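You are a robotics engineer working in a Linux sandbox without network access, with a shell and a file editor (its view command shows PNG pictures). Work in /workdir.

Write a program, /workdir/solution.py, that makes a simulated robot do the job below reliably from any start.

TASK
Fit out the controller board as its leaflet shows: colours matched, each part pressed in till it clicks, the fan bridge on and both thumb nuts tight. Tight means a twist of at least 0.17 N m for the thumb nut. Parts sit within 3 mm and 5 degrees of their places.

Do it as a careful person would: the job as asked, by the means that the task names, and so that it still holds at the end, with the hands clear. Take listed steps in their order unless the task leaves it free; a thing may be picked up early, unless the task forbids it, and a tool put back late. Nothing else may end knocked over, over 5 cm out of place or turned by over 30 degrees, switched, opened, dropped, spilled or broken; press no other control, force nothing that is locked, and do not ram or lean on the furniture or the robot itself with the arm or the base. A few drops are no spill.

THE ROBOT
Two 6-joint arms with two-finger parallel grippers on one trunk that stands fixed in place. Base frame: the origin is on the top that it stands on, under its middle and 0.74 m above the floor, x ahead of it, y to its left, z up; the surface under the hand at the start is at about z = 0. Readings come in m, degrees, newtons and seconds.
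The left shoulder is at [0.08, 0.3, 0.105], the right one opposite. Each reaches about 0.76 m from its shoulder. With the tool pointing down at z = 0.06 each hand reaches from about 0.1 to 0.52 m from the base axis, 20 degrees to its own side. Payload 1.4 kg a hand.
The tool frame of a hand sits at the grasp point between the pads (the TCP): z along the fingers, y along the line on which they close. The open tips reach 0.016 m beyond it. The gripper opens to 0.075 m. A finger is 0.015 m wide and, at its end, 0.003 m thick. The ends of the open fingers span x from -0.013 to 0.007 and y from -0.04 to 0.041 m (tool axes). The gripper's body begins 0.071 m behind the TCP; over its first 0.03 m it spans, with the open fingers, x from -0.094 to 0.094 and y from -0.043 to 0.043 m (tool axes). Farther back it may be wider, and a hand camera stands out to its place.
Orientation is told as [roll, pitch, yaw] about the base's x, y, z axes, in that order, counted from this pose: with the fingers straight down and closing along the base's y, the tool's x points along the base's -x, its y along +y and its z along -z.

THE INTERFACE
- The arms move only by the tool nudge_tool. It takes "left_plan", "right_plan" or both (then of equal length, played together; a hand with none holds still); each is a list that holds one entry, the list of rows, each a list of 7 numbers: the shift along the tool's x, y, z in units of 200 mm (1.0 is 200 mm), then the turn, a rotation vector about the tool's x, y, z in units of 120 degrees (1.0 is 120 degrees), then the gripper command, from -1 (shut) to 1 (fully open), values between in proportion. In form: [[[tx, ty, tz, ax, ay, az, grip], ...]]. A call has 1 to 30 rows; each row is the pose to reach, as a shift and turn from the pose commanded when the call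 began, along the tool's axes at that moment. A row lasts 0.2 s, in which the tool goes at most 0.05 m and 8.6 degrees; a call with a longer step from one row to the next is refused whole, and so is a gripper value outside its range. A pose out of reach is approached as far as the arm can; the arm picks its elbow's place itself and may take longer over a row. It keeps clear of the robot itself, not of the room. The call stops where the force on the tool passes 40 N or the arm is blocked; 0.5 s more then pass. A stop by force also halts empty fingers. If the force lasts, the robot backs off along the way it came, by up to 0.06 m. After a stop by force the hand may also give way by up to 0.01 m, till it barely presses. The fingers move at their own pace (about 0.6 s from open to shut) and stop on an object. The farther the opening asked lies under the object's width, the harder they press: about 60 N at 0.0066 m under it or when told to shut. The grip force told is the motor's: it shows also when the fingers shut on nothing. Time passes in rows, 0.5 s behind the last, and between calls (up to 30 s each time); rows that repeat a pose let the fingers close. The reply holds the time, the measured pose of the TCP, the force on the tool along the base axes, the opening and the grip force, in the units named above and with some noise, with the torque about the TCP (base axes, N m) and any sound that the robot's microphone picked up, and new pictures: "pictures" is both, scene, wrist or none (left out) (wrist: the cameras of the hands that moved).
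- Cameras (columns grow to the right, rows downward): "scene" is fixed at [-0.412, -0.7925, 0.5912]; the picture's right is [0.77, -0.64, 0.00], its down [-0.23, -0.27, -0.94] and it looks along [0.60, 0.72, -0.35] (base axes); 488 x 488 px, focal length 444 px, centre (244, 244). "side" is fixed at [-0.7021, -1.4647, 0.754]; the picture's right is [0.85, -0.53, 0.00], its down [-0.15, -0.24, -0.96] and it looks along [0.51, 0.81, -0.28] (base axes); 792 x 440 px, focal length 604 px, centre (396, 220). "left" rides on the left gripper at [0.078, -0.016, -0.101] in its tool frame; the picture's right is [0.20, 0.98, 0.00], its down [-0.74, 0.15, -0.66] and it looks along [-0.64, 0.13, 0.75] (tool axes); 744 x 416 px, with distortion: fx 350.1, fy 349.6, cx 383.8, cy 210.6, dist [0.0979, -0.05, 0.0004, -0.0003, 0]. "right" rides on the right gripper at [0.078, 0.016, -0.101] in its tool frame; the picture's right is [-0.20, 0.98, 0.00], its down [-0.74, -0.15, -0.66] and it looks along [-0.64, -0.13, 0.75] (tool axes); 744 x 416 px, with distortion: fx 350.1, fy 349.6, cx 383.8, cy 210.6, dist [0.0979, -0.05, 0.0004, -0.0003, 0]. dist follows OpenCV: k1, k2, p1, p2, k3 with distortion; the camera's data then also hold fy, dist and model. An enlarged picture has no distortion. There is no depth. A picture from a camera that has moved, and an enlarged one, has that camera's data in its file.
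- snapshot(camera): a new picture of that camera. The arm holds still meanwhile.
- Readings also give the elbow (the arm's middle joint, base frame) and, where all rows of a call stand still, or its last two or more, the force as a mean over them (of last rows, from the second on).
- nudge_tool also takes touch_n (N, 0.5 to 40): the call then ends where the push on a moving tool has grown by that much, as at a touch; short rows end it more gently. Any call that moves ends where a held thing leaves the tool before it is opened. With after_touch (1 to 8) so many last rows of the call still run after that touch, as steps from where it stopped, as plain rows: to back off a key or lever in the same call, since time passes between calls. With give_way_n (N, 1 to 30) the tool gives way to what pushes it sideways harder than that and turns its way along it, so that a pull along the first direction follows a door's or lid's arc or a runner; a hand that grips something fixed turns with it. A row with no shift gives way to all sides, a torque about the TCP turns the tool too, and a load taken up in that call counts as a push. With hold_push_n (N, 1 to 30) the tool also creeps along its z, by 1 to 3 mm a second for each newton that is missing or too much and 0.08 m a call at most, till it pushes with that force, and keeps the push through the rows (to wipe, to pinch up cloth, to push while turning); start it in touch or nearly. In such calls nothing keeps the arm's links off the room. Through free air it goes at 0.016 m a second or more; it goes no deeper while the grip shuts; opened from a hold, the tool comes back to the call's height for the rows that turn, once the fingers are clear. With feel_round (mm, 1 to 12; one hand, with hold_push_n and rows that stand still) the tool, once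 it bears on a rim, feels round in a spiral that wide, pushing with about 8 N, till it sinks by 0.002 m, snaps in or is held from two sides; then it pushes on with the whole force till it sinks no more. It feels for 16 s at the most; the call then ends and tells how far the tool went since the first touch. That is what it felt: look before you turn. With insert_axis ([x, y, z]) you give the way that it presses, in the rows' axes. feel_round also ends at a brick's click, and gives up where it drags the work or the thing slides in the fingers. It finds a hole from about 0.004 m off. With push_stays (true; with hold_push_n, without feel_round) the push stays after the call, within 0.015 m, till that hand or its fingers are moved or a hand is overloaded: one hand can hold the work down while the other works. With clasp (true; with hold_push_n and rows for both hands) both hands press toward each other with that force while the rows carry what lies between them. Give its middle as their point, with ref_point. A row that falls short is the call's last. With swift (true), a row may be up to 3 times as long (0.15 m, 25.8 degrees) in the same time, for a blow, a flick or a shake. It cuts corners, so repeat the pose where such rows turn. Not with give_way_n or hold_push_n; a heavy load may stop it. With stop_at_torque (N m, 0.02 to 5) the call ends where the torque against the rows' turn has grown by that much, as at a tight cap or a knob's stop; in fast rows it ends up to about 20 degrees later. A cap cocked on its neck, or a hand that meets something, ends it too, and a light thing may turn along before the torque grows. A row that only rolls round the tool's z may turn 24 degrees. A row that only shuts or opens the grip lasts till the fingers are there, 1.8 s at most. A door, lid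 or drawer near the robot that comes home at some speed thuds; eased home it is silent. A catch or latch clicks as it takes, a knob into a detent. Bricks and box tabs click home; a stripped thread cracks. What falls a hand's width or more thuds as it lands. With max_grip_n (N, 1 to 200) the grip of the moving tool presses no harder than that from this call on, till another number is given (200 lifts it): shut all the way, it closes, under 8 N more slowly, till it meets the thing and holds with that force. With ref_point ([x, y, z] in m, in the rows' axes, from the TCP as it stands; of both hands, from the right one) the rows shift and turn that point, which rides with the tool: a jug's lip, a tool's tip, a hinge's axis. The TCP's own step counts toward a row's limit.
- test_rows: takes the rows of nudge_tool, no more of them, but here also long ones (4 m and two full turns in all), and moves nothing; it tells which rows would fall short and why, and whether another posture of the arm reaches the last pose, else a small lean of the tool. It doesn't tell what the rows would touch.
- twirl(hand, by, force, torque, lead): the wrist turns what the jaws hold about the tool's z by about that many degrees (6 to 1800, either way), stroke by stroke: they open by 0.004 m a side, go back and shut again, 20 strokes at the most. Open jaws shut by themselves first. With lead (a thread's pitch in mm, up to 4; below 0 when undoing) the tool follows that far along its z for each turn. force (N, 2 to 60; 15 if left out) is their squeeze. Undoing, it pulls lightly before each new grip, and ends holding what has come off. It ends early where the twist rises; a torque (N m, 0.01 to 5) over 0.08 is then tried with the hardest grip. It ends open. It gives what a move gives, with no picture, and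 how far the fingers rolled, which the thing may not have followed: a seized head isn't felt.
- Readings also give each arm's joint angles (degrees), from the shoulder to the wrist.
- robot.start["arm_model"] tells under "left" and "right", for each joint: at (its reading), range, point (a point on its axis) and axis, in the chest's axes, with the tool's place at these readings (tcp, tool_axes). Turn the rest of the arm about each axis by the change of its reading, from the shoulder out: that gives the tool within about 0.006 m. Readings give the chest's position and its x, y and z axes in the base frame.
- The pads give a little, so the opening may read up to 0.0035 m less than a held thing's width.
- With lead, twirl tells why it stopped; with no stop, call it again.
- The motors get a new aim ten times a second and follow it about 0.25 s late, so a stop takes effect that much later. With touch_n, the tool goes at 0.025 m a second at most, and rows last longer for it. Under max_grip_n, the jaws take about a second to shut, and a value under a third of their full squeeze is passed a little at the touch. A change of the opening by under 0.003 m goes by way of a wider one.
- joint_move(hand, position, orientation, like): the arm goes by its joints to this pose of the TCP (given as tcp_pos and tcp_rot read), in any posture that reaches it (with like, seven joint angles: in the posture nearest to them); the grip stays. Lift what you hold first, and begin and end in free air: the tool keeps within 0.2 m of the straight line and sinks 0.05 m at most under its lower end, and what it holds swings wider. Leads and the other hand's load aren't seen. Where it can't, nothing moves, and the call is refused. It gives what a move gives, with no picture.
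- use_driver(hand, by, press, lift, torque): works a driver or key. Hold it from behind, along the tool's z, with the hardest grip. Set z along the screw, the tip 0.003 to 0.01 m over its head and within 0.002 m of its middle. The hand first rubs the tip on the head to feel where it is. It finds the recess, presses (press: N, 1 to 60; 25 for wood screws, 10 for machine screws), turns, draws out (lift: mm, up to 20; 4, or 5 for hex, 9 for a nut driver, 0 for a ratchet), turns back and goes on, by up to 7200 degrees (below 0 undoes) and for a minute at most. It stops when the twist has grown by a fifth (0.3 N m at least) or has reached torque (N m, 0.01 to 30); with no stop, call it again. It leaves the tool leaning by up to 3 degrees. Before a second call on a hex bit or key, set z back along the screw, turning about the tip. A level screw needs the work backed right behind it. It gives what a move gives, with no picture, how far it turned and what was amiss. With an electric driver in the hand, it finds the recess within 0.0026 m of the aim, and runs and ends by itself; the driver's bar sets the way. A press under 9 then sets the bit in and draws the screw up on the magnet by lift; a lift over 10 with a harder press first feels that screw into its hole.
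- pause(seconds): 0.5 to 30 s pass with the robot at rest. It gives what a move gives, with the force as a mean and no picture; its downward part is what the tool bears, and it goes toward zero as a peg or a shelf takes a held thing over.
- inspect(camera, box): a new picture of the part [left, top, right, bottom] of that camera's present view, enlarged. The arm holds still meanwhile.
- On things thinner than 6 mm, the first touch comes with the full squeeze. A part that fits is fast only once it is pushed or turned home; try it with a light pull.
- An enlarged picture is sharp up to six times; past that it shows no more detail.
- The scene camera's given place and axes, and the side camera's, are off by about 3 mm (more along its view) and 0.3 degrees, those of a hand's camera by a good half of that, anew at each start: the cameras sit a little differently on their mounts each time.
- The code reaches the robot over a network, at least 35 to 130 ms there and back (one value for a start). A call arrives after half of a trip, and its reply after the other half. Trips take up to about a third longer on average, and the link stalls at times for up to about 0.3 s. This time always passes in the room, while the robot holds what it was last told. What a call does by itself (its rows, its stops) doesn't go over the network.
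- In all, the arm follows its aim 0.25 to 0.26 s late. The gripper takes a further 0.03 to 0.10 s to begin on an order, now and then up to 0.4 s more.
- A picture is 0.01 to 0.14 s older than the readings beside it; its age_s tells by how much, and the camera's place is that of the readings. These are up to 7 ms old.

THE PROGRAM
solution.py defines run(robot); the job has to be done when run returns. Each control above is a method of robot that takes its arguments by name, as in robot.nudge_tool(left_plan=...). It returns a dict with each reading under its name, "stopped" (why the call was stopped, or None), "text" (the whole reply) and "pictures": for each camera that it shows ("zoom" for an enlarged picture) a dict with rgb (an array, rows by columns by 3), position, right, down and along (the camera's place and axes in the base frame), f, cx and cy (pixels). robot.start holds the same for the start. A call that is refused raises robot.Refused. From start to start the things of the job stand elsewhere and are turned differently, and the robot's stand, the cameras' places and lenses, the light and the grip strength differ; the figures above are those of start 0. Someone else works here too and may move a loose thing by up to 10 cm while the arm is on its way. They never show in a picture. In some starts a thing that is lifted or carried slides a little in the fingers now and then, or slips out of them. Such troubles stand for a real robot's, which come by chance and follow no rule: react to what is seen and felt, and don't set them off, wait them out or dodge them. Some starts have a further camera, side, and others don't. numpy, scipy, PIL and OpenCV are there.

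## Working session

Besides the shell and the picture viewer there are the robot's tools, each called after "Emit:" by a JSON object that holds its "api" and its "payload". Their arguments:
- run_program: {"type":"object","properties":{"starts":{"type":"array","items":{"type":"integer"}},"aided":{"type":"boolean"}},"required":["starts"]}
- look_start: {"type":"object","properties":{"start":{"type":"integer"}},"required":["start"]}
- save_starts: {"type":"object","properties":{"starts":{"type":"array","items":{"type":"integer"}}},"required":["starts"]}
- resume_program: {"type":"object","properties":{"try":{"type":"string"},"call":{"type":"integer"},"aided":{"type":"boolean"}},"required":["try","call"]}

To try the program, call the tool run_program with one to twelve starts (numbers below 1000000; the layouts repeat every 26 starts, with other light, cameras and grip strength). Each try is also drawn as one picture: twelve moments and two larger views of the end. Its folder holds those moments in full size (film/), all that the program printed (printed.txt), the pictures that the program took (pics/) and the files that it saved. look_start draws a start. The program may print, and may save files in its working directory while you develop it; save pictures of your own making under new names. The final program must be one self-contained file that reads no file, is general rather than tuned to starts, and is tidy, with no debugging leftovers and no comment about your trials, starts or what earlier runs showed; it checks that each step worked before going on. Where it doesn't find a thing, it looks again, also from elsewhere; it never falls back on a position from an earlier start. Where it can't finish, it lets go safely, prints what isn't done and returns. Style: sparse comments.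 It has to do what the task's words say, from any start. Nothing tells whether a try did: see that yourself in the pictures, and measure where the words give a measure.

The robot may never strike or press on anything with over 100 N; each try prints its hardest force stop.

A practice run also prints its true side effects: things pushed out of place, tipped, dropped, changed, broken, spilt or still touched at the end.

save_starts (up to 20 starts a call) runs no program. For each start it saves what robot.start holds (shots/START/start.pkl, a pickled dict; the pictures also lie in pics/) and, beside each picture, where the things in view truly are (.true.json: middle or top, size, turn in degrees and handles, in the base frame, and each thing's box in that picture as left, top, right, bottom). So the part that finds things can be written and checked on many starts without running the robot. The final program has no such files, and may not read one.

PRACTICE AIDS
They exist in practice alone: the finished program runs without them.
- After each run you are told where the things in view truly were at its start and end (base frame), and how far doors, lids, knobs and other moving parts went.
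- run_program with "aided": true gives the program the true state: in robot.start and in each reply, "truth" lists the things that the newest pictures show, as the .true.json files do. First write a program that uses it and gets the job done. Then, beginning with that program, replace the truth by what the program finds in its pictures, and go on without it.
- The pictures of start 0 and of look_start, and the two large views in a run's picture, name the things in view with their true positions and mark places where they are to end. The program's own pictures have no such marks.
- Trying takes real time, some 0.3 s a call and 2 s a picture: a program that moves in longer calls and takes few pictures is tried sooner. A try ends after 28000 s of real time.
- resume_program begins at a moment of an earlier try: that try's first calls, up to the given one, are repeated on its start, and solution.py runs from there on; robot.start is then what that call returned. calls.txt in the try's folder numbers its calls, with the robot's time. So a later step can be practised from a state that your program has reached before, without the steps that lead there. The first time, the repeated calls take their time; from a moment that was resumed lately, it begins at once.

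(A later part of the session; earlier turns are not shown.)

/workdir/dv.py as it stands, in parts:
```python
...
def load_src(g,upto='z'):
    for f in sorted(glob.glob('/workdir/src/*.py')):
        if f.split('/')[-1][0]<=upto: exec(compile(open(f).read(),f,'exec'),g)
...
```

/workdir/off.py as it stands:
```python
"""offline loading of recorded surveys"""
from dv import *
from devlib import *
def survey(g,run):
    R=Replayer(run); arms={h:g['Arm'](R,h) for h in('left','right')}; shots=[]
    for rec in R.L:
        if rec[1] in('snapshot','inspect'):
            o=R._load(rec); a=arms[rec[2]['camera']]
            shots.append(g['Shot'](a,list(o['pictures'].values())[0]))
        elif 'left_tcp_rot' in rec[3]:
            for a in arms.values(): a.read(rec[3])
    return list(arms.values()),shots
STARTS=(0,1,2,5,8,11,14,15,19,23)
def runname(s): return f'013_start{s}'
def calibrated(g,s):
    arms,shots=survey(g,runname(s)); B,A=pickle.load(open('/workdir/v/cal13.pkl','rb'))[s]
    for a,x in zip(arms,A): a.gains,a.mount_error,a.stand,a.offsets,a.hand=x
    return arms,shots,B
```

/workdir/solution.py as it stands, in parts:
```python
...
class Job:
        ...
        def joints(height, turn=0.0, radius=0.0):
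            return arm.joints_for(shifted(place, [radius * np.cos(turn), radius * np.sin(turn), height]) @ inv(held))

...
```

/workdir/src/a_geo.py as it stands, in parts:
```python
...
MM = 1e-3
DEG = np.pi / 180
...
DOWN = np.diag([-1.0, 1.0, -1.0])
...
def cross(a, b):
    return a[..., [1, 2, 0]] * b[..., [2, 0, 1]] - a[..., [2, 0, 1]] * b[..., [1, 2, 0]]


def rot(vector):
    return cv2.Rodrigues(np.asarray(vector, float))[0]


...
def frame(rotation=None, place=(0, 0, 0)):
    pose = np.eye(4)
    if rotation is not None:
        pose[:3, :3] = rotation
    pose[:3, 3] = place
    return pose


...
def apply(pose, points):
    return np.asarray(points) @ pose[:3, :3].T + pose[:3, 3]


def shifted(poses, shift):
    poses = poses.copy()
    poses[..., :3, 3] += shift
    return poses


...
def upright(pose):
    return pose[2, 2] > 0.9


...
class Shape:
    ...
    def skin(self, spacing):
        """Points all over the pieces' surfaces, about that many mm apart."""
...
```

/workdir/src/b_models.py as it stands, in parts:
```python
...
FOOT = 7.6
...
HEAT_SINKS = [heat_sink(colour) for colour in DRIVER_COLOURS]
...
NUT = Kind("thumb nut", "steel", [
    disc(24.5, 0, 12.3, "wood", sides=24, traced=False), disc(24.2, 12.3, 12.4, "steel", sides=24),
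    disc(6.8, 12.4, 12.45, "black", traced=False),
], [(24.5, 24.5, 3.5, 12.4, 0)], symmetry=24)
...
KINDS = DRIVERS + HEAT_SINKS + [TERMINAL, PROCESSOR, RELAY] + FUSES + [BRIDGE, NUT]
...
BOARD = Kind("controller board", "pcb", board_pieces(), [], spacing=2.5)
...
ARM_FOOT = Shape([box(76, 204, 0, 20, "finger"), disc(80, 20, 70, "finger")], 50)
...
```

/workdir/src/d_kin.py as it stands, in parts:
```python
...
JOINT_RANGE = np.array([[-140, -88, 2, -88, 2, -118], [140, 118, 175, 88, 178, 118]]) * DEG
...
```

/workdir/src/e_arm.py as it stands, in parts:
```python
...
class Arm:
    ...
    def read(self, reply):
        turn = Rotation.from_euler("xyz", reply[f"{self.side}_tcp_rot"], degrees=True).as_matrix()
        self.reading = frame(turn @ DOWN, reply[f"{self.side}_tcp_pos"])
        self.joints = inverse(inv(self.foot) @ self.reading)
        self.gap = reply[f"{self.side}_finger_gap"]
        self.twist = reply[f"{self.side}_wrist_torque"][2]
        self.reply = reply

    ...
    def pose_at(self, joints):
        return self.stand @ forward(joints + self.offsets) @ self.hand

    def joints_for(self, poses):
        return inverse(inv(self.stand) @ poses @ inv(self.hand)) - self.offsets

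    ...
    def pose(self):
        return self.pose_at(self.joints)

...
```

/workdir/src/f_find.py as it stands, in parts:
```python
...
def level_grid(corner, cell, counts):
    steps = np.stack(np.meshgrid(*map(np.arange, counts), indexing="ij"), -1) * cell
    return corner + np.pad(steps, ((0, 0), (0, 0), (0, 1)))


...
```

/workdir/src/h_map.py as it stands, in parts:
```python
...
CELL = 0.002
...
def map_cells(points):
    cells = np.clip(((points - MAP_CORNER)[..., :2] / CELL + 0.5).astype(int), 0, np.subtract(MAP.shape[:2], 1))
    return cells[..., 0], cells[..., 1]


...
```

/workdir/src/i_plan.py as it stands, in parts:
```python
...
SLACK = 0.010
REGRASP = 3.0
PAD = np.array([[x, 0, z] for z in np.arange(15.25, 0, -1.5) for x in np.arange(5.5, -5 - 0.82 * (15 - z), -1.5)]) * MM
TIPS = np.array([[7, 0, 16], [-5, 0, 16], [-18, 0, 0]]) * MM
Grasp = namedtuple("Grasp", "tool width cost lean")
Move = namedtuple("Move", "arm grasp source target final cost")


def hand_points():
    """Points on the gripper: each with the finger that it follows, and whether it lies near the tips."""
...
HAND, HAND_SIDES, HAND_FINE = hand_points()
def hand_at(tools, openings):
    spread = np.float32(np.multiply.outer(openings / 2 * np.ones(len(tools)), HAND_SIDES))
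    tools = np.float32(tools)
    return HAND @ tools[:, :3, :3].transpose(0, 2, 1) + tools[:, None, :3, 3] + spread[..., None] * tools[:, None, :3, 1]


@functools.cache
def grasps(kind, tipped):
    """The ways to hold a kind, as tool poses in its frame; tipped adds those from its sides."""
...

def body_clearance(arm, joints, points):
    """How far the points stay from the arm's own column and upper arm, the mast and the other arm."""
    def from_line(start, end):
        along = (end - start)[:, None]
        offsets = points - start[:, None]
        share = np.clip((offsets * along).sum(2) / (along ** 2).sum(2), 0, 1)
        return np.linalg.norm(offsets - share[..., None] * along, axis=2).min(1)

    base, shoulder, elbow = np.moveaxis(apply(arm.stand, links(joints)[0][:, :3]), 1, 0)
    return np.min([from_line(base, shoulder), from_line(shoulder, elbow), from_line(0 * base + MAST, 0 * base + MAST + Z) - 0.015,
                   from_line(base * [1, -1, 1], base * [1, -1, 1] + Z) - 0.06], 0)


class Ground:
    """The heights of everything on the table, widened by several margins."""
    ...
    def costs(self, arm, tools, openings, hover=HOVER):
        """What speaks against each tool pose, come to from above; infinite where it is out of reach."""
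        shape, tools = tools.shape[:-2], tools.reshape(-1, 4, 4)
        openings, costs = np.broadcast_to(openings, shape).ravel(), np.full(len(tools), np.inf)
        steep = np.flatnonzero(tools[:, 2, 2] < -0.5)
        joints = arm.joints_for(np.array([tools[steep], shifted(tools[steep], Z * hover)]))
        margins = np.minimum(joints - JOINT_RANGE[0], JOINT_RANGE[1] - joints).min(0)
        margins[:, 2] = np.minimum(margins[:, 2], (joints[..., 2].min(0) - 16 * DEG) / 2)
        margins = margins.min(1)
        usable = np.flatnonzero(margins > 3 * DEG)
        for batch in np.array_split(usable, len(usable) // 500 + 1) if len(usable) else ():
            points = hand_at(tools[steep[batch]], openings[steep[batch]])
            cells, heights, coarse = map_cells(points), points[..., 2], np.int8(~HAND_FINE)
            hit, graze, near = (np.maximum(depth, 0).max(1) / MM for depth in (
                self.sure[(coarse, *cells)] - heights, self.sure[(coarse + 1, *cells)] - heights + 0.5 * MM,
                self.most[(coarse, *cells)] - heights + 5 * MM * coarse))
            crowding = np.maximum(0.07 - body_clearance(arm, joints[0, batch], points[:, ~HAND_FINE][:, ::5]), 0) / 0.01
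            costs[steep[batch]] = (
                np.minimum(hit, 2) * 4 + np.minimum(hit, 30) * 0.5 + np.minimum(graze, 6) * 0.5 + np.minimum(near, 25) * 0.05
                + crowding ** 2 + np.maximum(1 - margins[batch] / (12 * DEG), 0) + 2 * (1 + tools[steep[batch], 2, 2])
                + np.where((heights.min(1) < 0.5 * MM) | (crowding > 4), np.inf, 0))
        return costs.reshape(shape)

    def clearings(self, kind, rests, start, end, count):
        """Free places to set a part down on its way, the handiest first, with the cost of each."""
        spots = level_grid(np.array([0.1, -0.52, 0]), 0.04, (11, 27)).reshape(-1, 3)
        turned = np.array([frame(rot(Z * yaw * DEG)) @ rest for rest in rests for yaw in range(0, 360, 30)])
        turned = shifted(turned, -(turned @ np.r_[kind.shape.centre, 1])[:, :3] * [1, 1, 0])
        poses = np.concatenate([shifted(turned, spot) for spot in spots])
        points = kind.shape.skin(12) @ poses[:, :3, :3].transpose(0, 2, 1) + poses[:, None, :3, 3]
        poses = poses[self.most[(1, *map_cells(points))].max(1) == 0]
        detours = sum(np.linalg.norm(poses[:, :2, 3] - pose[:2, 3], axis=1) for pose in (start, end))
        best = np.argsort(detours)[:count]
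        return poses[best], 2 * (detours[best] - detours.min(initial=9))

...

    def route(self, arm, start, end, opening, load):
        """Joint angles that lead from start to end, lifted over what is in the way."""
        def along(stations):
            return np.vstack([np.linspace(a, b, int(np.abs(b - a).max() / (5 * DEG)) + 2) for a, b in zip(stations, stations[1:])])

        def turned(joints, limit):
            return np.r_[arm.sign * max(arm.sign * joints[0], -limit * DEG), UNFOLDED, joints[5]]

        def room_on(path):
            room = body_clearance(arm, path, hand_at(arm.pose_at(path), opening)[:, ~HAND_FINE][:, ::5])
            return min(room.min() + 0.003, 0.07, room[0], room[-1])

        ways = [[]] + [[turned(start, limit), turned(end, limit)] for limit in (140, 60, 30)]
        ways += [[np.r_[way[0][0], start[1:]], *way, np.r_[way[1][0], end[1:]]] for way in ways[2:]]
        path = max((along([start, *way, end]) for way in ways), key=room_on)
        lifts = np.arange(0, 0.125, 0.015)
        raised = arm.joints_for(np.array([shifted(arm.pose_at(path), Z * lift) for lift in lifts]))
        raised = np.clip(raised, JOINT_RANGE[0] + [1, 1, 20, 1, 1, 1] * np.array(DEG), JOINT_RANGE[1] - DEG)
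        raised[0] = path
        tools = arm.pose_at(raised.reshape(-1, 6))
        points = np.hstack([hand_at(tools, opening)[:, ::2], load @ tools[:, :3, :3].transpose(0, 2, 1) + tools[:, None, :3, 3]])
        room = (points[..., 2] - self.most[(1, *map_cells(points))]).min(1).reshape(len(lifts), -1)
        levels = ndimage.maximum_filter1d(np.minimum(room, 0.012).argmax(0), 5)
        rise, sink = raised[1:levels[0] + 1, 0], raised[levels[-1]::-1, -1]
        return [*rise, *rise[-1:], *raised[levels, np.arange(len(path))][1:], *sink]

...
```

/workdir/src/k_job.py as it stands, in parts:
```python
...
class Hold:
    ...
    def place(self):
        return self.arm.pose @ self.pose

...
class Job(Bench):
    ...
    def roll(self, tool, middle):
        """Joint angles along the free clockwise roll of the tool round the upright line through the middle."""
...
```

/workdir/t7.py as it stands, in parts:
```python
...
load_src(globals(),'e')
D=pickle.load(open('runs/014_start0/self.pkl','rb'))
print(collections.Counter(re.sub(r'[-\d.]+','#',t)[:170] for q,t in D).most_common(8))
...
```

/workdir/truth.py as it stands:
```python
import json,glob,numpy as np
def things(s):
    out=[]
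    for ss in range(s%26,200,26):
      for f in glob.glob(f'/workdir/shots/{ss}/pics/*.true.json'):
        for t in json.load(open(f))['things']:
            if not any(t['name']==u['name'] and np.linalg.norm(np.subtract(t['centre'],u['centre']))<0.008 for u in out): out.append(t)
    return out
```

View /workdir/v/a.png

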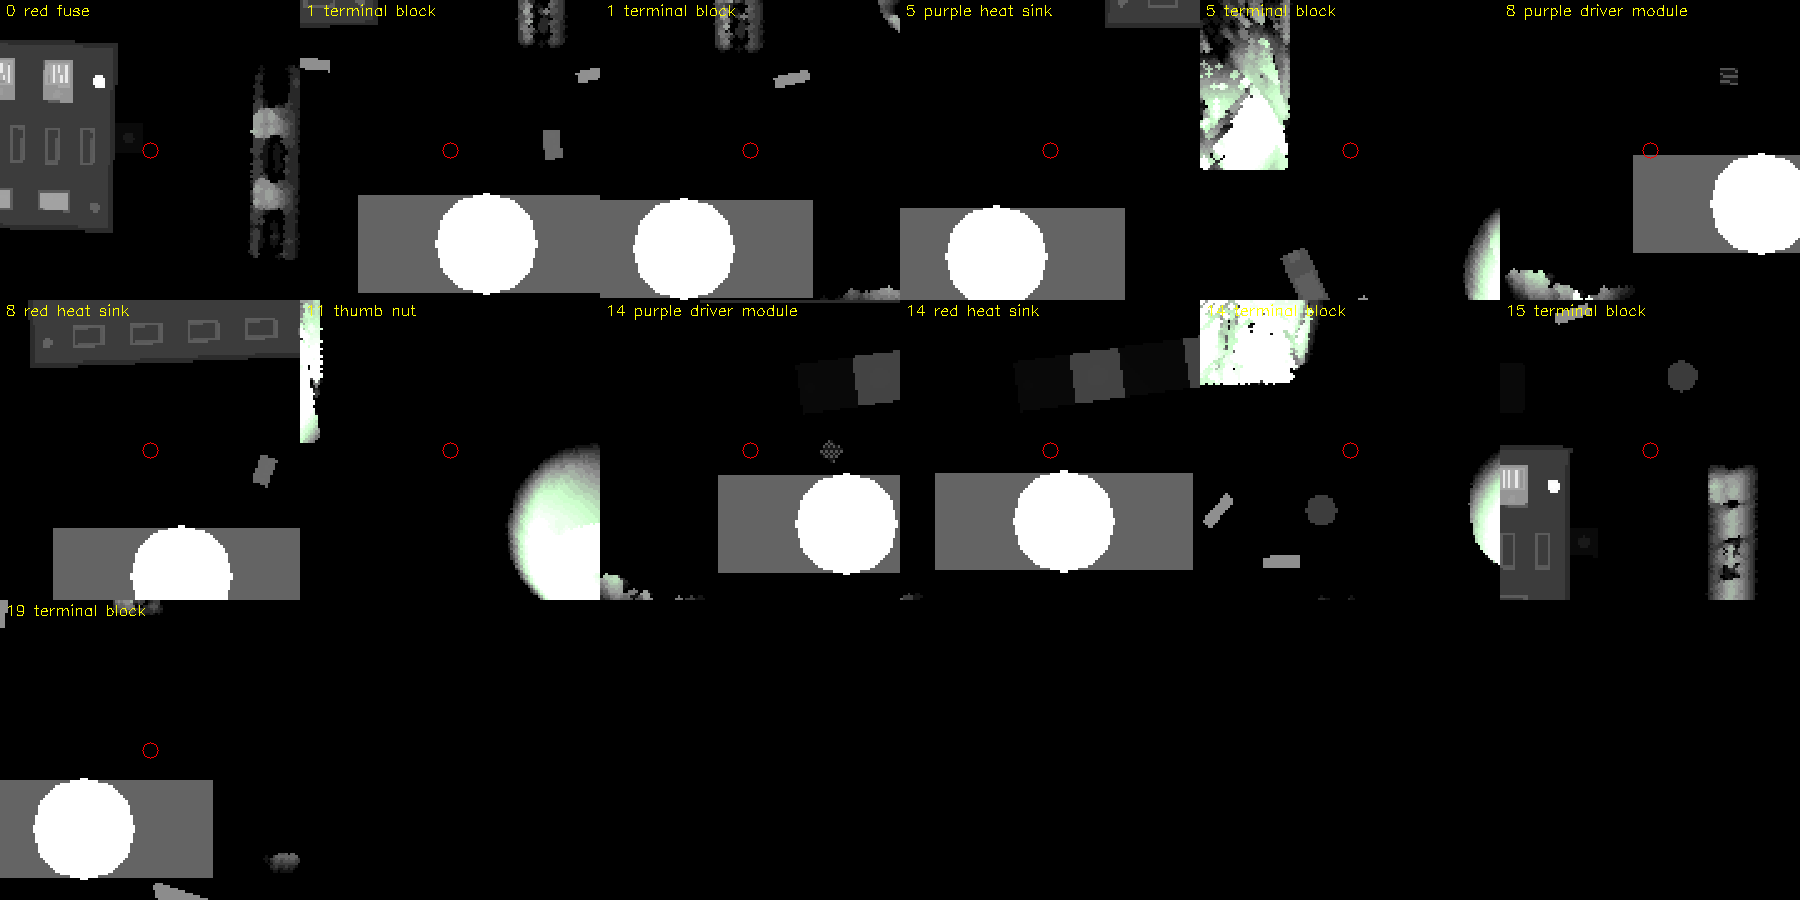

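```bash
cd /workdir; python - <<'E'
from truth import *
for s in range(26):
    T=things(s); out=[]
    for t in T:
        c=t['centre']; r=np.hypot(c[0]-.06,abs(c[1])-.3)
        if r<0.125 or r>0.47: out.append(f"{t['name'].replace(' module','')} ({c[0]:.3f},{c[1]:.3f}) r={r:.3f} yaw{t.get('turn',t.get('yaw',0))}")
    print(s,len(T),'; '.join(out))
print(T[0])
E
sed -n 1,60p runs/014_start0/solution.py | head -0; tail -45 runs/014_start0/solution.py; ls runs/014_start0
```

```text
0 17 
1 17 yellow driver (0.491,-0.099) r=0.476 yaw59.0; terminal block (0.153,-0.353) r=0.107 yaw-175.0; processor (0.495,-0.004) r=0.526 yaw-118.0; red fuse (0.612,-0.357) r=0.555 yaw-109.0; terminal block (0.149,-0.271) r=0.094 yaw129.0
2 16 fan bridge (0.466,-0.027) r=0.489 yaw-89.0
3 16 red driver (0.503,0.047) r=0.510 yaw175.0; terminal block (0.153,-0.249) r=0.106 yaw175.0
4 16 blue driver (0.507,-0.001) r=0.538 yaw-82.0; yellow driver (0.506,0.054) r=0.509 yaw83.0; terminal block (0.516,-0.181) r=0.471 yaw-20.0; red fuse (0.550,-0.366) r=0.494 yaw0.0
5 16 yellow driver (0.180,0.333) r=0.124 yaw89.0; purple heat sink (0.149,0.258) r=0.098 yaw123.0; terminal block (0.564,-0.159) r=0.523 yaw-121.0
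6 16 red fuse (0.138,-0.317) r=0.080 yaw-7.0
7 16 red driver (0.135,0.374) r=0.105 yaw27.0; yellow driver (0.516,0.081) r=0.506 yaw-2.0; purple driver (0.170,0.287) r=0.111 yaw163.0; terminal block (0.501,-0.076) r=0.495 yaw-166.0; relay (0.498,-0.020) r=0.520 yaw-174.0
8 16 red heat sink (0.179,0.322) r=0.121 yaw180.0; terminal block (0.157,0.234) r=0.117 yaw157.0; terminal block (0.502,0.033) r=0.516 yaw128.0
9 16 red driver (0.501,-0.101) r=0.484 yaw158.0; terminal block (0.135,-0.268) r=0.082 yaw166.0; processor (0.490,-0.025) r=0.510 yaw-91.0
10 16 processor (0.501,-0.062) r=0.501 yaw-87.0
11 16 terminal block (0.486,-0.068) r=0.485 yaw-92.0
12 16 fan bridge (0.464,-0.044) r=0.478 yaw-89.0; purple heat sink (0.514,-0.080) r=0.504 yaw-170.0; processor (0.513,-0.015) r=0.535 yaw-90.0; red fuse (0.159,-0.313) r=0.100 yaw38.0
13 16 
14 16 red heat sink (0.129,0.310) r=0.070 yaw147.0; yellow driver (0.451,0.591) r=0.487 yaw-106.0; purple driver (0.131,0.375) r=0.103 yaw-136.0; terminal block (0.502,0.046) r=0.510 yaw-84.0
15 16 
16 16 blue driver (0.166,0.273) r=0.109 yaw117.0; blue heat sink (0.500,0.632) r=0.551 yaw-1.0; terminal block (0.145,0.224) r=0.114 yaw111.0; terminal block (0.500,0.129) r=0.472 yaw111.0; terminal block (0.483,0.044) r=0.494 yaw-64.0
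17 16 relay (0.567,-0.337) r=0.508 yaw130.0
18 16 red driver (0.535,0.255) r=0.477 yaw134.0; yellow driver (0.494,0.037) r=0.507 yaw18.0; purple driver (0.489,-0.099) r=0.474 yaw-73.0; blue fuse (0.592,-0.240) r=0.535 yaw-116.0
19 16 terminal block (0.123,-0.351) r=0.081 yaw98.0
20 16 terminal block (0.183,-0.310) r=0.123 yaw-160.0
21 16 yellow heat sink (0.511,0.487) r=0.488 yaw-27.0; terminal block (0.505,0.115) r=0.482 yaw-22.0; terminal block (0.158,0.278) r=0.100 yaw80.0; terminal block (0.463,-0.013) r=0.495 yaw167.0; red fuse (0.548,-0.042) r=0.552 yaw-57.0; blue fuse (0.477,0.026) r=0.499 yaw-113.0
22 16 terminal block (0.515,0.037) r=0.526 yaw64.0; relay (0.550,-0.010) r=0.569 yaw-164.0
23 16 red driver (0.500,0.013) r=0.525 yaw-40.0
24 16 blue driver (0.556,0.160) r=0.515 yaw33.0
25 16 
{'name': 'fan bridge', 'centre': [0.375, -0.057, 0.007], 'size': [0.222, 0.04, 0.014], 'yaw': -93.0, 'tilt': 0, 'foot_top_z': [0.0, 0.014], 'box': [473, 324, 495, 345]}
    bare = [(suitability(view.image[::2, ::2])[..., WOOD] > 0.6)[:view.size[1] // 2, :view.size[0] // 2]
            | view.covered(known, 2)[:view.size[1] // 2, :view.size[0] // 2] for view in views]
    heights = np.zeros(MAP.shape[:2], np.float32)
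    solid = np.ones(heights.shape, bool)
    for level in np.arange(0.002, 0.1, 0.004):
        points = MAP[solid] + Z * level
        seen, free = np.zeros((2, len(points)))
        for view, mask in zip(views, bare):
            pixels = view.project(points)
            shown = view.sees(pixels)
            columns, rows = (pixels[shown] / 2 + 0.5).astype(int).T
            seen += shown
            free[shown] += mask[rows, columns]
        solid[solid] = (free <= 0.3 * seen) & ((seen > 0) | (level < 0.03))
        heights[solid] = level + 0.002
    return cv2.morphologyEx(heights, cv2.MORPH_OPEN, CROSS)


def body_heights(bodies):
    heights = np.zeros(MAP.shape[:2], np.float32)
    for shape, pose in bodies:
        corners = apply(pose, shape.corners)
        area = tuple(slice(low, high + 1) for low, high in zip(map_cells(corners.min(0)), map_cells(corners.max(0))))
        above = corners.mean(0) + 30 * Z
        rays = unit(MAP[area] - above)
        tops = above[2] + cast([(shape, pose)], above, rays.reshape(-1, 3))[0].reshape(rays.shape[:2]) * rays[..., 2]
        heights[area] = np.maximum(heights[area], tops)
    return heights


import pickle
def run(robot):
    a=Arm(robot,'right'); l=Arm(robot,'left'); rng=np.random.default_rng(0)
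    l.play([np.array([45,-10,90,85,90,0])*DEG]); q0=np.array([20,0,90,85,90,0])*DEG; a.play([q0]); out=[]
    while len(out)<2200:
        near=len(out)<1600
        r=rng.uniform(.04,.3) if near else rng.uniform(.25,.58); az=(rng.uniform(-70,100) if near else rng.uniform(55,110))*DEG
        yaw=az+rng.uniform(-125,125)*DEG; lean=rng.uniform(-45,33)*DEG
        T=frame(rot(Z*yaw)@DOWN@rot(Y*lean),[r*np.cos(az),r*np.sin(az),rng.uniform(.02,.12)]); q=inverse(T)
        if np.abs(forward(q)-T).max()>1e-4 or (q<JOINT_RANGE[0]+DEG).any() or (q>JOINT_RANGE[1]-DEG).any(): continue
        mid=np.r_[q[0],q0[1:5],q[5]]
        try: t=robot.test_rows(right_plan=[a.rows([np.r_[mid[:5],mid[5]/2],mid,(mid+q)/2,q])])['text']
        except robot.Refused as e: t='REF '+str(e)
        out.append((q,t))
    pickle.dump(out,open('self.pkl','wb'))
calls.txt
film
film.png
pics
printed.txt
self.pkl
solution.py
```

```bash
cd /workdir; python - <<'E'
from off import *
from truth import things
load_src(globals(),'b')
INV=pickle.load(open('v/inv13.pkl','rb')); K={k.name:k for k in KINDS}
for s in STARTS:
    st=pickle.load(open(f'shots/{s}/start.pkl','rb')); A=[];Bb=[]
    for f in glob.glob(f'/workdir/shots/{s}/pics/*.true.json'):
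      for t in json.load(open(f))['things']:
        c=[apply(P,K[n].shape.centre) for n,P in INV[s][0] if n==t['name']]
        c=min(c,key=lambda c:np.linalg.norm(c-t['centre'])); A.append(t['centre'][:2]); Bb.append(c[:2])
    A,Bb=np.array(A),np.array(Bb); M,_=cv2.estimateAffinePartial2D(Bb*1e3,A*1e3,method=cv2.LMEDS); r=(Bb*1e3@M[:,:2].T+M[:,2])-A*1e3
    f=lambda p:(M[:,:2]@p+M[:,2]-p).round(1)
    print(s,st['chest position'],st['arm_model']['left']['joints'][0]['point'] if 'joints' in st['arm_model']['left'] else str(st['arm_model']['left'])[:150],'scale',np.hypot(*M[0,:2]).round(3),'rot',(np.arctan2(M[1,0],M[0,0])/DEG).round(1),'shift at L,R',f(np.array([60,300])),f(np.array([60,-300])),'res',np.abs(r).mean().round(1))
E
```

```text
0 [0.0001, 0.0, 0.1051] {'at': [0.49, 25.36, 0.0, 75.76, 80.67, 89.61, 0.52], 'range': [[-148.0, 173.0], [-88.0, 118.0], [0.0, 0.0], [2.0, 175.0], [-88.0, 88.0], [2.0, 178.0] scale 1.001 rot 2.0 shift at L,R [-14.2  -0.2] [ 6.4 -0.7] res 0.7
1 [0.0, 0.0, 0.105] {'at': [0.46, 25.24, 0.0, 77.28, 78.26, 89.66, 0.62], 'range': [[-148.0, 173.0], [-88.0, 118.0], [0.0, 0.0], [2.0, 175.0], [-88.0, 88.0], [2.0, 178.0] scale 0.999 rot -0.4 shift at L,R [17.4 -1.3] [13.1 -0.7] res 0.5
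2 [-0.0, 0.0001, 0.1051] {'at': [0.43, 25.19, 0.0, 76.25, 79.25, 89.51, 0.53], 'range': [[-148.0, 173.0], [-88.0, 118.0], [0.0, 0.0], [2.0, 175.0], [-88.0, 88.0], [2.0, 178.0] scale 1.0 rot 0.4 shift at L,R [11.8  1.5] [15.7  1.3] res 0.5
5 [-0.0, -0.0002, 0.1048] {'at': [0.47, 25.31, 0.0, 75.93, 79.69, 89.7, 0.5], 'range': [[-148.0, 173.0], [-88.0, 118.0], [0.0, 0.0], [2.0, 175.0], [-88.0, 88.0], [2.0, 178.0],  scale 1.0 rot 0.4 shift at L,R [2.5 0.1] [7.2 0.3] res 0.5
8 [-0.0, 0.0001, 0.105] {'at': [-62.11, 21.6, 0.0, 83.24, 74.93, 90.44, -62.08], 'range': [[-148.0, 173.0], [-88.0, 118.0], [0.0, 0.0], [2.0, 175.0], [-88.0, 88.0], [2.0, 178 scale 0.998 rot -2.5 shift at L,R [16.9  2.3] [-8.7  4.2] res 0.7
11 [0.0001, -0.0001, 0.1051] {'at': [0.46, 25.29, 0.0, 75.97, 80.54, 89.53, 0.42], 'range': [[-148.0, 173.0], [-88.0, 118.0], [0.0, 0.0], [2.0, 175.0], [-88.0, 88.0], [2.0, 178.0] scale 1.002 rot 0.5 shift at L,R [-9.6  1.1] [-4.7 -0.2] res 0.4
14 [0.0, 0.0, 0.1052] {'at': [-62.11, 21.58, 0.0, 80.97, 76.94, 90.36, -61.98], 'range': [[-148.0, 173.0], [-88.0, 118.0], [0.0, 0.0], [2.0, 175.0], [-88.0, 88.0], [2.0, 17 scale 0.994 rot -0.2 shift at L,R [11.6 -0.9] [10.   2.6] res 12.0
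15 [-0.0001, -0.0, 0.105] {'at': [0.46, 25.32, 0.0, 75.93, 79.93, 89.55, 0.46], 'range': [[-148.0, 173.0], [-88.0, 118.0], [0.0, 0.0], [2.0, 175.0], [-88.0, 88.0], [2.0, 178.0] scale 1.001 rot 0.9 shift at L,R [-2.6  0.9] [6.9 0.4] res 0.6
19 [0.0, 0.0002, 0.1051] {'at': [0.47, 25.2, 0.0, 76.07, 79.44, 89.66, 0.52], 'range': [[-148.0, 173.0], [-88.0, 118.0], [0.0, 0.0], [2.0, 175.0], [-88.0, 88.0], [2.0, 178.0], scale 1.0 rot -1.0 shift at L,R [9.1 0.2] [-0.9  0.4] res 0.5
23 [-0.0, -0.0001, 0.1049] {'at': [0.46, 25.3, 0.0, 75.91, 79.83, 89.66, 0.56], 'range': [[-148.0, 173.0], [-88.0, 118.0], [0.0, 0.0], [2.0, 175.0], [-88.0, 88.0], [2.0, 178.0], scale 1.001 rot 1.1 shift at L,R [-1.6  0.6] [ 9.4 -0. ] res 0.8
```

```bash
cd /workdir
cat > t13.py <<'E'
from off import *
load_src(globals(),'i')
arms,shots,B=calibrated(globals(),2); a=arms[1]; a.stand=a.foot; a.offsets*=0; a.hand=np.eye(4)
for r in (.06,.08,.1):
    print('r',r,' leans',list(range(-50,36,10)))
    for yaw in range(0,181,15):
        row=''
        for lean in range(-50,36,10):
            T=a.foot@frame(rot(Z*yaw*DEG)@DOWN@rot(Y*lean*DEG),[r,0,.022]); q=a.joints_for(T)
            m=np.minimum(q-JOINT_RANGE[0],JOINT_RANGE[1]-q)
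            if m.min()<DEG: row+=f'  J{m.argmin()+1} '; continue
            c=body_clearance(a,q[None],hand_at(T[None],.03)[:,~HAND_FINE])[0]; row+=f'{c*1e3:4.0f} '
        print(f'{yaw:4d}',row)
print(rot(Z*0)@DOWN@rot(Y*20*DEG)@Z)
D=pickle.load(open('runs/014_start0/self.pkl','rb'))
import collections,re
print(collections.Counter(re.sub(r'[\d.-]+','#',t)[:110] for q,t in D).most_common(6))
E
python t13.py
```

```text
r 0.06  leans [-50, -40, -30, -20, -10, 0, 10, 20, 30]
   0   J6   J6    6   11    7    5    4    4    4 
  15   J6   J6    5    7    8    2    4    4    5 
  30   J6   J6    2    6   12    2    1    4    6 
  45   J6   J6    5    7    9   14    4    2    2 
  60   J6   J6    3    3    1    8   18   10    6 
  75   J6   J6   J6    2    3    4    8   18   13 
  90   J6   J6   J6    4    6    3    7    9   15 
 105   J6   J6   J6   J6    2    1    4    7    7 
 120   J6   J6   J6   J6    2    1    4    3    3 
 135   J6   J6   J6   J6   J6    1    3    3    1 
 150   J6   J6   J6   J6   J6    1    2    4    3 
 165   J6   J6   J6   J6   J6   J6   J4   J1   J1 
 180   J6   J6   J6   J6   J6   J6   J1   J1   J1 
r 0.08  leans [-50, -40, -30, -20, -10, 0, 10, 20, 30]
   0   J6   J2   18   12    4    4    4    4   15 
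  15   J6   15   17   15    5    3    3    2   12 
  30   J6   15   16   22   10    3    2    4    6 
  45   J6    3    5    9   20   21   13   13   10 
  60   J6   J6   10    8   13   23   30   24   22 
  75   J6   J6   16   15   18   19   25   34   29 
  90   J6   J6   J6   19   20   20   23   26   31 
 105   J6   J6   J6   17   15   16   18   21   22 
 120   J6   J6   J6   J6    9    8    8   13   16 
 135   J6   J6   J6   J6   J6    3    4    5    4 
 150   J6   J6   J6   J6   J6   J6    1    5    2 
 165   J6   J6   J6   J6   J6   J6    4   J4   J1 
 180   J6   J6   J6   J6   J6   J6   J6   J1   J1 
r 0.1  leans [-50, -40, -30, -20, -10, 0, 10, 20, 30]
   0   J2   J2   21    7    4    4    4   18   31 
  15   14   24   23   10    6    6    6   16   28 
  30   18   22   26   23   10    5    8    7   19 
  45   J6   14   17   25   34   25   25   25   23 
  60   J6   26   25   26   32   42   41   39   36 
  75   J6   J6   34   34   35   38   44   51   46 
  90   J6   J6   J6   38   38   39   41   44   49 
 105   J6   J6   J6   36   34   34   36   39   39 
 120   J6   J6   J6   J6   26   24   25   27   30 
 135   J6   J6   J6   J6   J6   10   10   12   16 
 150   J6   J6   J6   J6   J6   J6    4    4    1 
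 165   J6   J6   J6   J6   J6   J6   J6    1    2 
 180   J6   J6   J6   J6   J6   J6   J6   J6   J1 
[-0.34  0.   -0.94]
[('every row is in reach', 1347), ("right hand would fall short: row # (row #: the arm would meet the robot's body; short by # m and # degrees; no", 440), ("right hand would fall short: row #, #, #, # (row #: the arm would meet the robot's body; short by # m and # de", 219), ("right hand would fall short: row #, # (row #: the arm would meet the robot's body; short by # m and # degrees;", 63), ("right hand would fall short: row #, #, # (row #: the arm would meet the robot's body; short by # m and # degre", 53), ('right hand would fall short: row #, #, # (row #: joint # at its end (# is at the shoulder); short by # m and #', 17)]
```

```bash
cd /workdir; cat > t14.py <<'E'
from off import *
load_src(globals(),'i')
arms,shots,B=calibrated(globals(),2); a=arms[1]; a.stand=a.foot; a.offsets*=0; a.hand=np.eye(4)
D=pickle.load(open('runs/014_start0/self.pkl','rb'))[:1600]
Q=np.array([q for q,t in D]); ok=np.array(['every row' in t for q,t in D]); only=np.array([t.split('(')[0].strip().endswith('row 4') for q,t in D])
c=body_clearance(a,Q,hand_at(a.pose_at(Q),.075)[:,~HAND_FINE])
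for lo in np.arange(.02,.08,.005):
    m=(c>=lo)&(c<lo+.005)&(ok|only); print(round(lo,3),m.sum(),ok[m].mean().round(2),end=' | ')
print()
rng=np.random.default_rng(0); R=Rotation.random(60000,random_state=0).as_matrix(); R=R[R[:,2,2]<-.45]
for r in (.05,.06,.07,.08,.09,.1):
    T=np.tile(np.eye(4),(len(R),1,1)); T[:,:3,:3]=R; T[:,:3,3]=a.foot[:3,3]+[r,0,.012]-R@[0,0,.012]; q=a.joints_for(T)
    m=np.minimum(q-JOINT_RANGE[0],JOINT_RANGE[1]-q).min(1)>2*DEG; m&=np.abs(a.pose_at(q)-T).max((1,2))<1e-4; T,q=T[m],q[m]
    H=hand_at(T,.02); m=H[...,2].min(1)>.002; T,q,H=T[m],q[m],H[m]
    c=body_clearance(a,q,H[:,~HAND_FINE])
    print('r',r)
    for lim in (1,.5,.34,.2):
        m=np.abs(T[:,2,1])<lim; i=np.flatnonzero(m)[c[m].argmax()]; print('  ',lim,round(c[i]*1e3),(q[i]/DEG).round(),'z',T[i,:3,2],'y',T[i,:3,1])
E
python t14.py
```

```text
0.02 51 0.24 | 0.025 42 0.29 | 0.03 45 0.38 | 0.035 40 0.48 | 0.04 42 0.57 | 0.045 43 0.77 | 0.05 42 0.86 | 0.055 42 0.9 | 0.06 40 0.92 | 0.065 41 0.98 | 0.07 42 0.95 | 0.075 52 1.0 | 
r 0.05
   1 40 [ -4.  -4. 145.  69.  99.  44.] z [-0.49 -0.12 -0.86] y [ 0.6   0.67 -0.43]
   0.5 40 [ -4.  -4. 145.  69.  99.  44.] z [-0.49 -0.12 -0.86] y [ 0.6   0.67 -0.43]
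   0.34 37 [-42.   4. 145.  68.  87.  35.] z [-0.41  0.44 -0.8 ] y [ 0.91  0.29 -0.31]
   0.2 28 [ 47.  -6. 148.  67.  95. -31.] z [-0.28 -0.41 -0.87] y [-0.95  0.23  0.19]
r 0.06
   1 49 [-13.  -0. 142.  70.  96.  46.] z [-0.53  0.02 -0.85] y [ 0.72  0.54 -0.44]
   0.5 49 [-13.  -0. 142.  70.  96.  46.] z [-0.53  0.02 -0.85] y [ 0.72  0.54 -0.44]
   0.34 46 [-40.   5. 143.  68.  86.  37.] z [-0.41  0.44 -0.8 ] y [ 0.91  0.29 -0.31]
   0.2 36 [ 44.  -4. 147.  67.  96. -33.] z [-0.28 -0.41 -0.87] y [-0.95  0.23  0.19]
r 0.07
   1 59 [-13.   2. 140.  70.  95.  47.] z [-0.53  0.02 -0.85] y [ 0.72  0.54 -0.44]
   0.5 59 [-13.   2. 140.  70.  95.  47.] z [-0.53  0.02 -0.85] y [ 0.72  0.54 -0.44]
   0.34 54 [-38.   7. 141.  69.  85.  38.] z [-0.41  0.44 -0.8 ] y [ 0.91  0.29 -0.31]
   0.2 43 [ 42.  -3. 145.  67.  97. -35.] z [-0.28 -0.41 -0.87] y [-0.95  0.23  0.19]
r 0.08
   1 68 [-13.   4. 138.  70.  95.  50.] z [-0.53  0.03 -0.85] y [ 0.74  0.5  -0.45]
   0.5 68 [-13.   4. 138.  70.  95.  50.] z [-0.53  0.03 -0.85] y [ 0.74  0.5  -0.45]
   0.34 62 [-36.   8. 140.  69.  84.  40.] z [-0.41  0.44 -0.8 ] y [ 0.91  0.29 -0.31]
   0.2 52 [ 40.  -1. 144.  66.  98. -37.] z [-0.28 -0.41 -0.87] y [-0.95  0.23  0.19]
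r 0.09
   1 77 [-19.   3. 137.  73.  94.  74.] z [-0.55  0.12 -0.83] y [ 0.83 -0.01 -0.55]
   0.5 77 [-12.   6. 136.  70.  95.  50.] z [-0.53  0.03 -0.85] y [ 0.74  0.5  -0.45]
   0.34 70 [-35.  10. 138.  69.  83.  41.] z [-0.41  0.44 -0.8 ] y [ 0.91  0.29 -0.31]
   0.2 60 [ 38.   0. 142.  66.  99. -39.] z [-0.28 -0.41 -0.87] y [-0.95  0.23  0.19]
r 0.1
   1 87 [-18.   5. 135.  73.  94.  75.] z [-0.55  0.12 -0.83] y [ 0.83 -0.01 -0.55]
   0.5 85 [ -8.   5. 134.  70.  97.  55.] z [-0.51 -0.06 -0.86] y [ 0.74  0.48 -0.47]
   0.34 78 [-33.  11. 136.  69.  82.  42.] z [-0.41  0.44 -0.8 ] y [ 0.91  0.29 -0.31]
   0.2 68 [ 36.   2. 140.  66. 100. -40.] z [-0.28 -0.41 -0.87] y [-0.95  0.23  0.19]
```

```bash
cd /workdir; mkdir -p old; cp -r src old/src_0100; python - <<'E'
p='/workdir/src/i_plan.py'; s=open(p).read()
s=s.replace('''TIPS = np.array([[7, 0, 16], [-5, 0, 16], [-18, 0, 0]]) * MM
Grasp = namedtuple("Grasp", "tool width cost lean")
Move = namedtuple("Move", "arm grasp source target final cost")
''','''TIPS = np.array([[7, 0, 16], [-5, 0, 16], [-18, 0, 0]]) * MM
HEELS = np.array([[-98, 0, -52], [103, 0, -93]]) * MM
ROOMY = 0.07
Grasp = namedtuple("Grasp", "key tool width opening cost landing flips")
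Move = namedtuple("Move", "cost arm grasp source target final")
''')
a=s.index("@functools.cache\ndef grasps"); b=s.index("def body_clearance")
s=s[:a]+'''def lying(kind, turn):
    """The pose of a kind turned like this, with its lowest point on the table and its middle over the origin."""
    return frame(turn, -np.r_[(turn @ kind.shape.centre)[:2], (kind.shape.corners @ turn[2]).min()])


@functools.cache
def grasp_on(kind, grip, axis, sign, lean, tilts=(0, 0), lift=0):
    """The best grasp at this lean in the part's frame, for a part tilted so when taken and when set down."""
    width, depth, low, high, x = kind.grips[grip]
    closing, across = sign * np.eye(3)[axis], np.eye(3)[1 - axis]
    along = rot(closing * lean * DEG) @ -Z
    turn = np.c_[cross(closing, along), closing, along]
    middle, half = np.array([x, 0, (low + high) / 2]), np.array([width, depth, high - low]) / 2
    if any(tilts):
        middle[2], half[2] = (high + FOOT) / 2, (high - FOOT) / 2 + FOOT * (kind in (*HEAT_SINKS, NUT))
    steps = np.array(list(itertools.product(np.arange(-15, 15.1, 1), np.arange(-15, 15.1, 0.5)))) * MM
    origins = middle - turn @ PAD.mean(0) + steps @ [across, Z]
    floors = [lying(kind, rot(closing * tilt * DEG)) for tilt in tilts]
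    for floor, (points, least) in itertools.product(floors, ((TIPS, 2 * MM if any(tilts) else low + lift * MM), (HEELS, 4 * MM))):
        origins = origins[apply(floor, origins[:, None] + points @ turn.T)[..., 2].min(1) > least - 1e-6]
    pads = origins[:, None] + PAD @ turn.T - middle
    touching = (np.abs(pads) <= half).all(2)
    area = touching.sum(1) * 1.5 ** 2
    aside = np.abs((touching * (pads @ across)).sum(1)) / np.maximum(touching.sum(1), 1)
    costs = np.abs(area - 130) / 130 + np.maximum(60 - area, 0) / 15 + aside / (4 * MM) + 0.04 * lift + 99 * (area < 35)
    if costs.min(initial=99) < 99:
        return Grasp((grip, axis, sign, lean, 0), frame(turn, origins[costs.argmin()]), 2 * half[axis], 2 * half[axis] + SLACK,
                     costs.min(), floors[1], round(abs(tilts[1]) / 90))


def upright_grasps(kind):
    choices = itertools.product(range(len(kind.grips)), (0, 1), (1, -1), range(-40, 31, 10), [(0, 0)], (0, 2.5))
    return list(filter(None, (grasp_on(kind, *choice) for choice in choices)))


def skewed(grasp, angle):
    """The grasp with one finger lower than the other, which keeps the hand's body away from things."""
    pivot, opening = apply(grasp.tool, PAD.mean(0)), (grasp.opening + 0.015 * abs(np.sin(angle * DEG))) / np.cos(angle * DEG)
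    tool = shifted(frame(rot(cross(grasp.tool[:3, 1], Z) * angle * DEG)) @ shifted(grasp.tool, -pivot), pivot)
    lowest = min(apply(tool, TIPS + Y * side * (opening / 2 + 3 * MM))[:, 2].min() for side in (-1, 1))
    topples = grasp.width < 0.015 and pivot[2] > 0.015
    return grasp._replace(key=(*grasp.key[:4], angle), tool=shifted(tool, -Z * min(lowest - 2 * MM, 2 * MM)), opening=opening,
                          cost=grasp.cost + abs(angle) / 20 * (4 if topples else 1))


def righting_grasps(kind, pose):
    """The grasps that turn a tipped part a quarter turn toward upright, or only move it."""
    found = []
    for axis, sign in itertools.product((0, 1), (1, -1)):
        closing = sign * np.eye(3)[axis]
        if abs(pose[2, :3] @ closing) < 0.45:
            tilt = -5 * round(np.arctan2(cross(Z, pose[2, :3]) @ closing, pose[2, 2]) / (5 * DEG))
            foot = kind.shape.pieces[0].corners[:, 1 - axis].max()
            spare = min(5 * round(np.arctan2(foot, kind.shape.centre[2]) / (11 * DEG)), 15)
            ends = [(tilt, spare * np.sign(tilt))] if abs(tilt) < 125 else [(side * abs(tilt), side * 100) for side in (-1, 1)]
            found += [grasp_on(kind, 0, axis, sign, lean - start, (start, int(end))) for start, end in ends
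                      for lean in range(-45, 41, 5) if -56 < lean - start + end < 46]
            moves = filter(None, (grasp_on(kind, 0, axis, sign, lean - tilt, (tilt, tilt)) for lean in range(-40, 31, 10)))
            found += [skewed(grasp, 0)._replace(tool=grasp.tool, cost=grasp.cost + 2) for grasp in moves][:0] or list(moves)
    return list(filter(None, found))


'''+s[b:]
s=s.replace('''            moves = filter(None, (grasp_on(kind, 0, axis, sign, lean - tilt, (tilt, tilt)) for lean in range(-40, 31, 10)))
            found += [skewed(grasp, 0)._replace(tool=grasp.tool, cost=grasp.cost + 2) for grasp in moves][:0] or list(moves)
''','''            found += [grasp_on(kind, 0, axis, sign, lean - tilt, (tilt, tilt)) for lean in range(-40, 31, 10)]
''')
s=s.replace('''crowding = np.maximum(0.07 - body_clearance(arm, joints[0, batch], points[:, ~HAND_FINE][:, ::5]), 0) / 0.01''','''crowding = np.maximum(ROOMY - body_clearance(arm, joints[0, batch], points[:, ~HAND_FINE][:, ::5]), 0) / 0.014''')
s=s.replace("(crowding > 4)","(crowding > 3.2)")
a=s.index("    def clearings"); b=s.index("    def route")
s=s[:a]+'''    def clearings(self, kind, start, end, count):
        """Level frames on free spots of the table along the way, in all turns, with a cost for each spot."""
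        spots = level_grid(np.array([0.12, -0.54, 0]), 0.01, (40, 109)).reshape(-1, 3)
        room = ndimage.distance_transform_edt(self.most[0] == 0)[map_cells(spots)] * CELL - 0.4 * kind.shape.radius
        reach = np.hypot(spots[:, 0] - 0.06, np.abs(spots[:, 1]) - 0.3)
        costs = (sum(np.linalg.norm(spots[:, :2] - pose[:2, 3], axis=1) for pose in (start, end)) * 2
                 + 12 * np.maximum(0.06 - room, 0) + 8 * np.maximum(np.abs(reach - 0.32) - 0.1, 0))
        costs[room < min(0.6 * kind.shape.radius + 0.008, 0.02)] = np.inf
        frames, found = [], []
        while len(frames) < count and np.isfinite(costs.min()):
            spot = spots[costs.argmin()]
            frames.append([frame(rot(Z * yaw * DEG), spot) for yaw in range(0, 360, 20)])
            found.append(costs.min())
            costs[np.linalg.norm(spots - spot, axis=1) < 0.055] = np.inf
        return np.reshape(frames, (-1, 18, 4, 4)), np.array(found)[:, None] - min(found, default=0)

    def landing_costs(self, arm, kind, places, tool, opening):
        """What speaks against setting a part, held with this tool pose in its frame, down at each place."""
        points = kind.shape.skin(12) @ np.swapaxes(places[..., :3, :3], -1, -2) + places[..., None, :3, 3]
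        return self.costs(arm, places @ tool, opening) + np.where(self.most[(0, *map_cells(points))].max(-1) > 0, np.inf, 0)

    def plan(self, arms, kind, pose, goal, banned):
        """The first moves of the ways to bring a part to its goal, by way of the table if need be; the cheapest first."""
        def rated(grasps, poses):
            tools, openings = np.array([grasp.tool for grasp in grasps]), np.array([grasp.opening for grasp in grasps])
            return [(arm, grasp, costs) for arm in arms
                    for grasp, costs in zip(grasps, self.costs(arm, poses @ tools[:, None], openings[:, None]))]

        def picks(grasps):
            found = [Move(costs.min() + grasp.cost, arm, grasp, sources[costs.argmin()], None, False)
                     for arm, grasp, costs in rated(grasps, sources)]
            return [move._replace(cost=np.inf) if (move.arm, move.grasp.key) in banned else move for move in found]

        def cheapest(moves, count):
            return sorted((move for move in moves if np.isfinite(move.cost)), key=lambda move: move.cost)[:count]

        sources, goals, plain = pose @ kind.turns if upright(pose) else pose[None], goal @ kind.turns, upright_grasps(kind)
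        puts = []
        for arm, grasp, costs in rated(plain, goals):
            if kind is NUT:
                strokes = np.cumprod([np.roll(costs, k) < 6 for k in range(1, 13)], 0).sum(0)
                costs = costs + (6 / (strokes + 0.5) if grasp.key[3] == 0 else np.inf)
            puts.append(Move(costs.min() + (min(grasp.key[3], 0) / 30) ** 2, arm, grasp, None, goals[costs.argmin()], True))
        firsts = picks(plain if upright(pose) else righting_grasps(kind, pose) or plain)
        moves = cheapest([put._replace(cost=pick.cost + put.cost, source=pick.source)
                          for pick, put in zip(firsts, puts) if upright(pose)], 12)
        if moves and moves[0].cost < REGRASP + 1:
            return moves
        if upright(pose) and min(move.cost for move in firsts) > 2:
            firsts += picks([skewed(grasp, angle) for grasp in plain[::2] for angle in (-26, -18, -10, 10, 18, 26)])
        spots, detours = self.clearings(kind, pose, goal, 24)
        onward = np.full(spots.shape[:2], np.inf)
        for arm in arms:
            lasts = cheapest([put._replace(cost=put.cost + put.grasp.cost) for put in puts if put.arm is arm], 64)
            for put in lasts[:4] + lasts[4::6]:
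                onward = np.minimum(onward, put.cost + self.costs(arm, spots @ put.grasp.landing @ put.grasp.tool, put.grasp.opening))
        for flips in range(3 if len(spots) else 0):
            for move in cheapest([move for move in firsts if move.grasp.flips == flips], 24):
                places = spots @ move.grasp.landing
                costs = (self.landing_costs(move.arm, kind, places, move.grasp.tool, move.grasp.opening) + detours
                         + (onward.min(1, keepdims=True) + 12 * flips if flips else onward))
                moves.append(move._replace(cost=move.cost + costs.min() + REGRASP, target=places.reshape(-1, 4, 4)[costs.argmin()]))
        return cheapest(moves, 30)

'''+s[b:]
s=s.replace("return min(room.min() + 0.003, 0.07, room[0], room[-1])","return min(room.min() + 0.003, ROOMY, room[0], room[-1])")
open(p,'w').write(s)
E
cat > t12.py <<'E'
from off import *
import sys
load_src(globals(),'j'); dev=print
INV=pickle.load(open('v/inv13.pkl','rb')); K={k.name:k for k in KINDS}; ims=[]
for s in map(int,sys.argv[1:]):
    arms,shots,B=calibrated(globals(),s); U,clutter=INV[s]; U=[[K[n],P] for n,P in U]; done=[]; t0=time.time()
    for S in SEATS:
        k=S.kind; c=[u for u in U if u[0] is k and not any(u is d for d in done)]
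        if not c: continue
        u=min(c,key=lambda u:u[1][:3,3]@B[:3,0]); G=Ground(clutter,[(BOARD.shape,B)]+[(ARM_FOOT,a.foot) for a in arms]+[(v[0].shape,v[1]) for v in U if v is not u])
        for i in range(4):
            t=time.time(); M=G.plan(arms,k,u[1],B@S.pose,set())
            if not M: print(s,k.name,'NONE'); break
            m=M[0]; T=m.source@m.grasp.tool; c=body_clearance(m.arm,m.arm.joints_for(T[None]),hand_at(T[None],m.grasp.opening)[:,~HAND_FINE])[0]
            if m.cost>3 or i: print(s,'  '*i,k.name,u[1][:2,3].round(2).tolist(),round(u[1][2,2],2),'cost',round(m.cost,1),m.final,m.arm.side,m.grasp.key,'clear',round(c*1e3),round(time.time()-t),'s')
            if m.final: break
            r=max(k.rests,key=lambda r:max(((r@tn)[2,:3]@m.target[2,:3]) for tn in k.turns)); tn=max(k.turns,key=lambda tn:(r@tn)[2,:3]@m.target[2,:3])
            R=Rotation.align_vectors(Z,m.target[:3,:3]@(r@tn)[2,:3])[0].as_matrix()@m.target[:3,:3]
            u[1]=shifted(lying(k,R),apply(m.target,k.shape.centre)*[1,1,0])
        done.append(u); u[1]=B@S.pose
E
python t12.py 0 1 2 5 8 11 14 15 19 23
```

```text
0  yellow driver module [0.51, 0.18] 1.0 cost 3.9 False left (0, 1, -1, -10, 0) clear 205 1 s
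0    yellow driver module [0.36, 0.1] 1.0 cost 0.4 True right (0, 1, -1, 10, 0) clear 208 0 s
0 red fuse NONE
1  terminal block [0.14, -0.27] 1.0 cost 6.9 True right (0, 1, -1, 20, 0) clear 34 1 s
1  terminal block [0.14, -0.35] 1.0 cost 4.5 False right (0, 0, -1, 10, -18) clear 59 1 s
1    terminal block [0.15, -0.1] 1.0 cost 0.1 True right (0, 1, -1, 0, 0) clear 86 0 s
5  purple heat sink [0.15, 0.26] 1.0 cost 5.4 True left (0, 0, 1, 0, 0) clear 38 1 s
5 terminal block NONE
8  purple driver module [0.1, 0.39] 1.0 cost 6.2 False left (0, 0, -1, 10, -26) clear 65 1 s
8    purple driver module [0.15, 0.5] 1.0 cost 0.3 True left (0, 1, 1, 0, 0) clear 145 0 s
11  thumb nut [0.43, -0.17] 1.0 cost 3.9 False right (0, 0, 1, 0, 0) clear 204 1 s
11    thumb nut [0.18, 0.04] 1.0 cost 0.5 True left (0, 0, 1, 0, 0) clear 100 0 s
11  thumb nut [0.53, -0.21] 1.0 cost 4.9 True right (0, 0, -1, 0, 0) clear 228 1 s
14  purple driver module [0.12, 0.38] 1.0 cost 5.5 False left (0, 0, -1, 0, -26) clear 63 1 s
14    purple driver module [0.19, 0.48] 1.0 cost 0.3 True left (0, 1, 1, 0, 0) clear 97 0 s
14  red heat sink [0.12, 0.31] 1.0 cost 15.6 False left (0, 0, 1, 30, -18) clear 36 2 s
14    red heat sink [0.2, 0.48] 1.0 cost 0.1 True left (0, 0, 1, 0, 0) clear 138 0 s
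14 terminal block NONE
15 terminal block NONE
19  red driver module [0.45, 0.21] 1.0 cost 3.8 False left (0, 1, -1, 0, 0) clear 206 1 s
19    red driver module [0.34, 0.11] 1.0 cost 0.5 True left (0, 1, 1, -10, 0) clear 239 0 s
19  terminal block [0.12, -0.35] 1.0 cost 5.6 False right (0, 0, 1, 20, 26) clear 61 2 s
19    terminal block [0.28, -0.27] 1.0 cost 0.1 True right (0, 1, -1, 0, 0) clear 95 0 s
23  thumb nut [0.35, -0.15] 1.0 cost 3.7 False right (0, 0, 1, 0, 0) clear 229 1 s
23    thumb nut [0.17, -0.04] 1.0 cost 0.5 True left (0, 0, 1, 0, 0) clear 78 0 s
```

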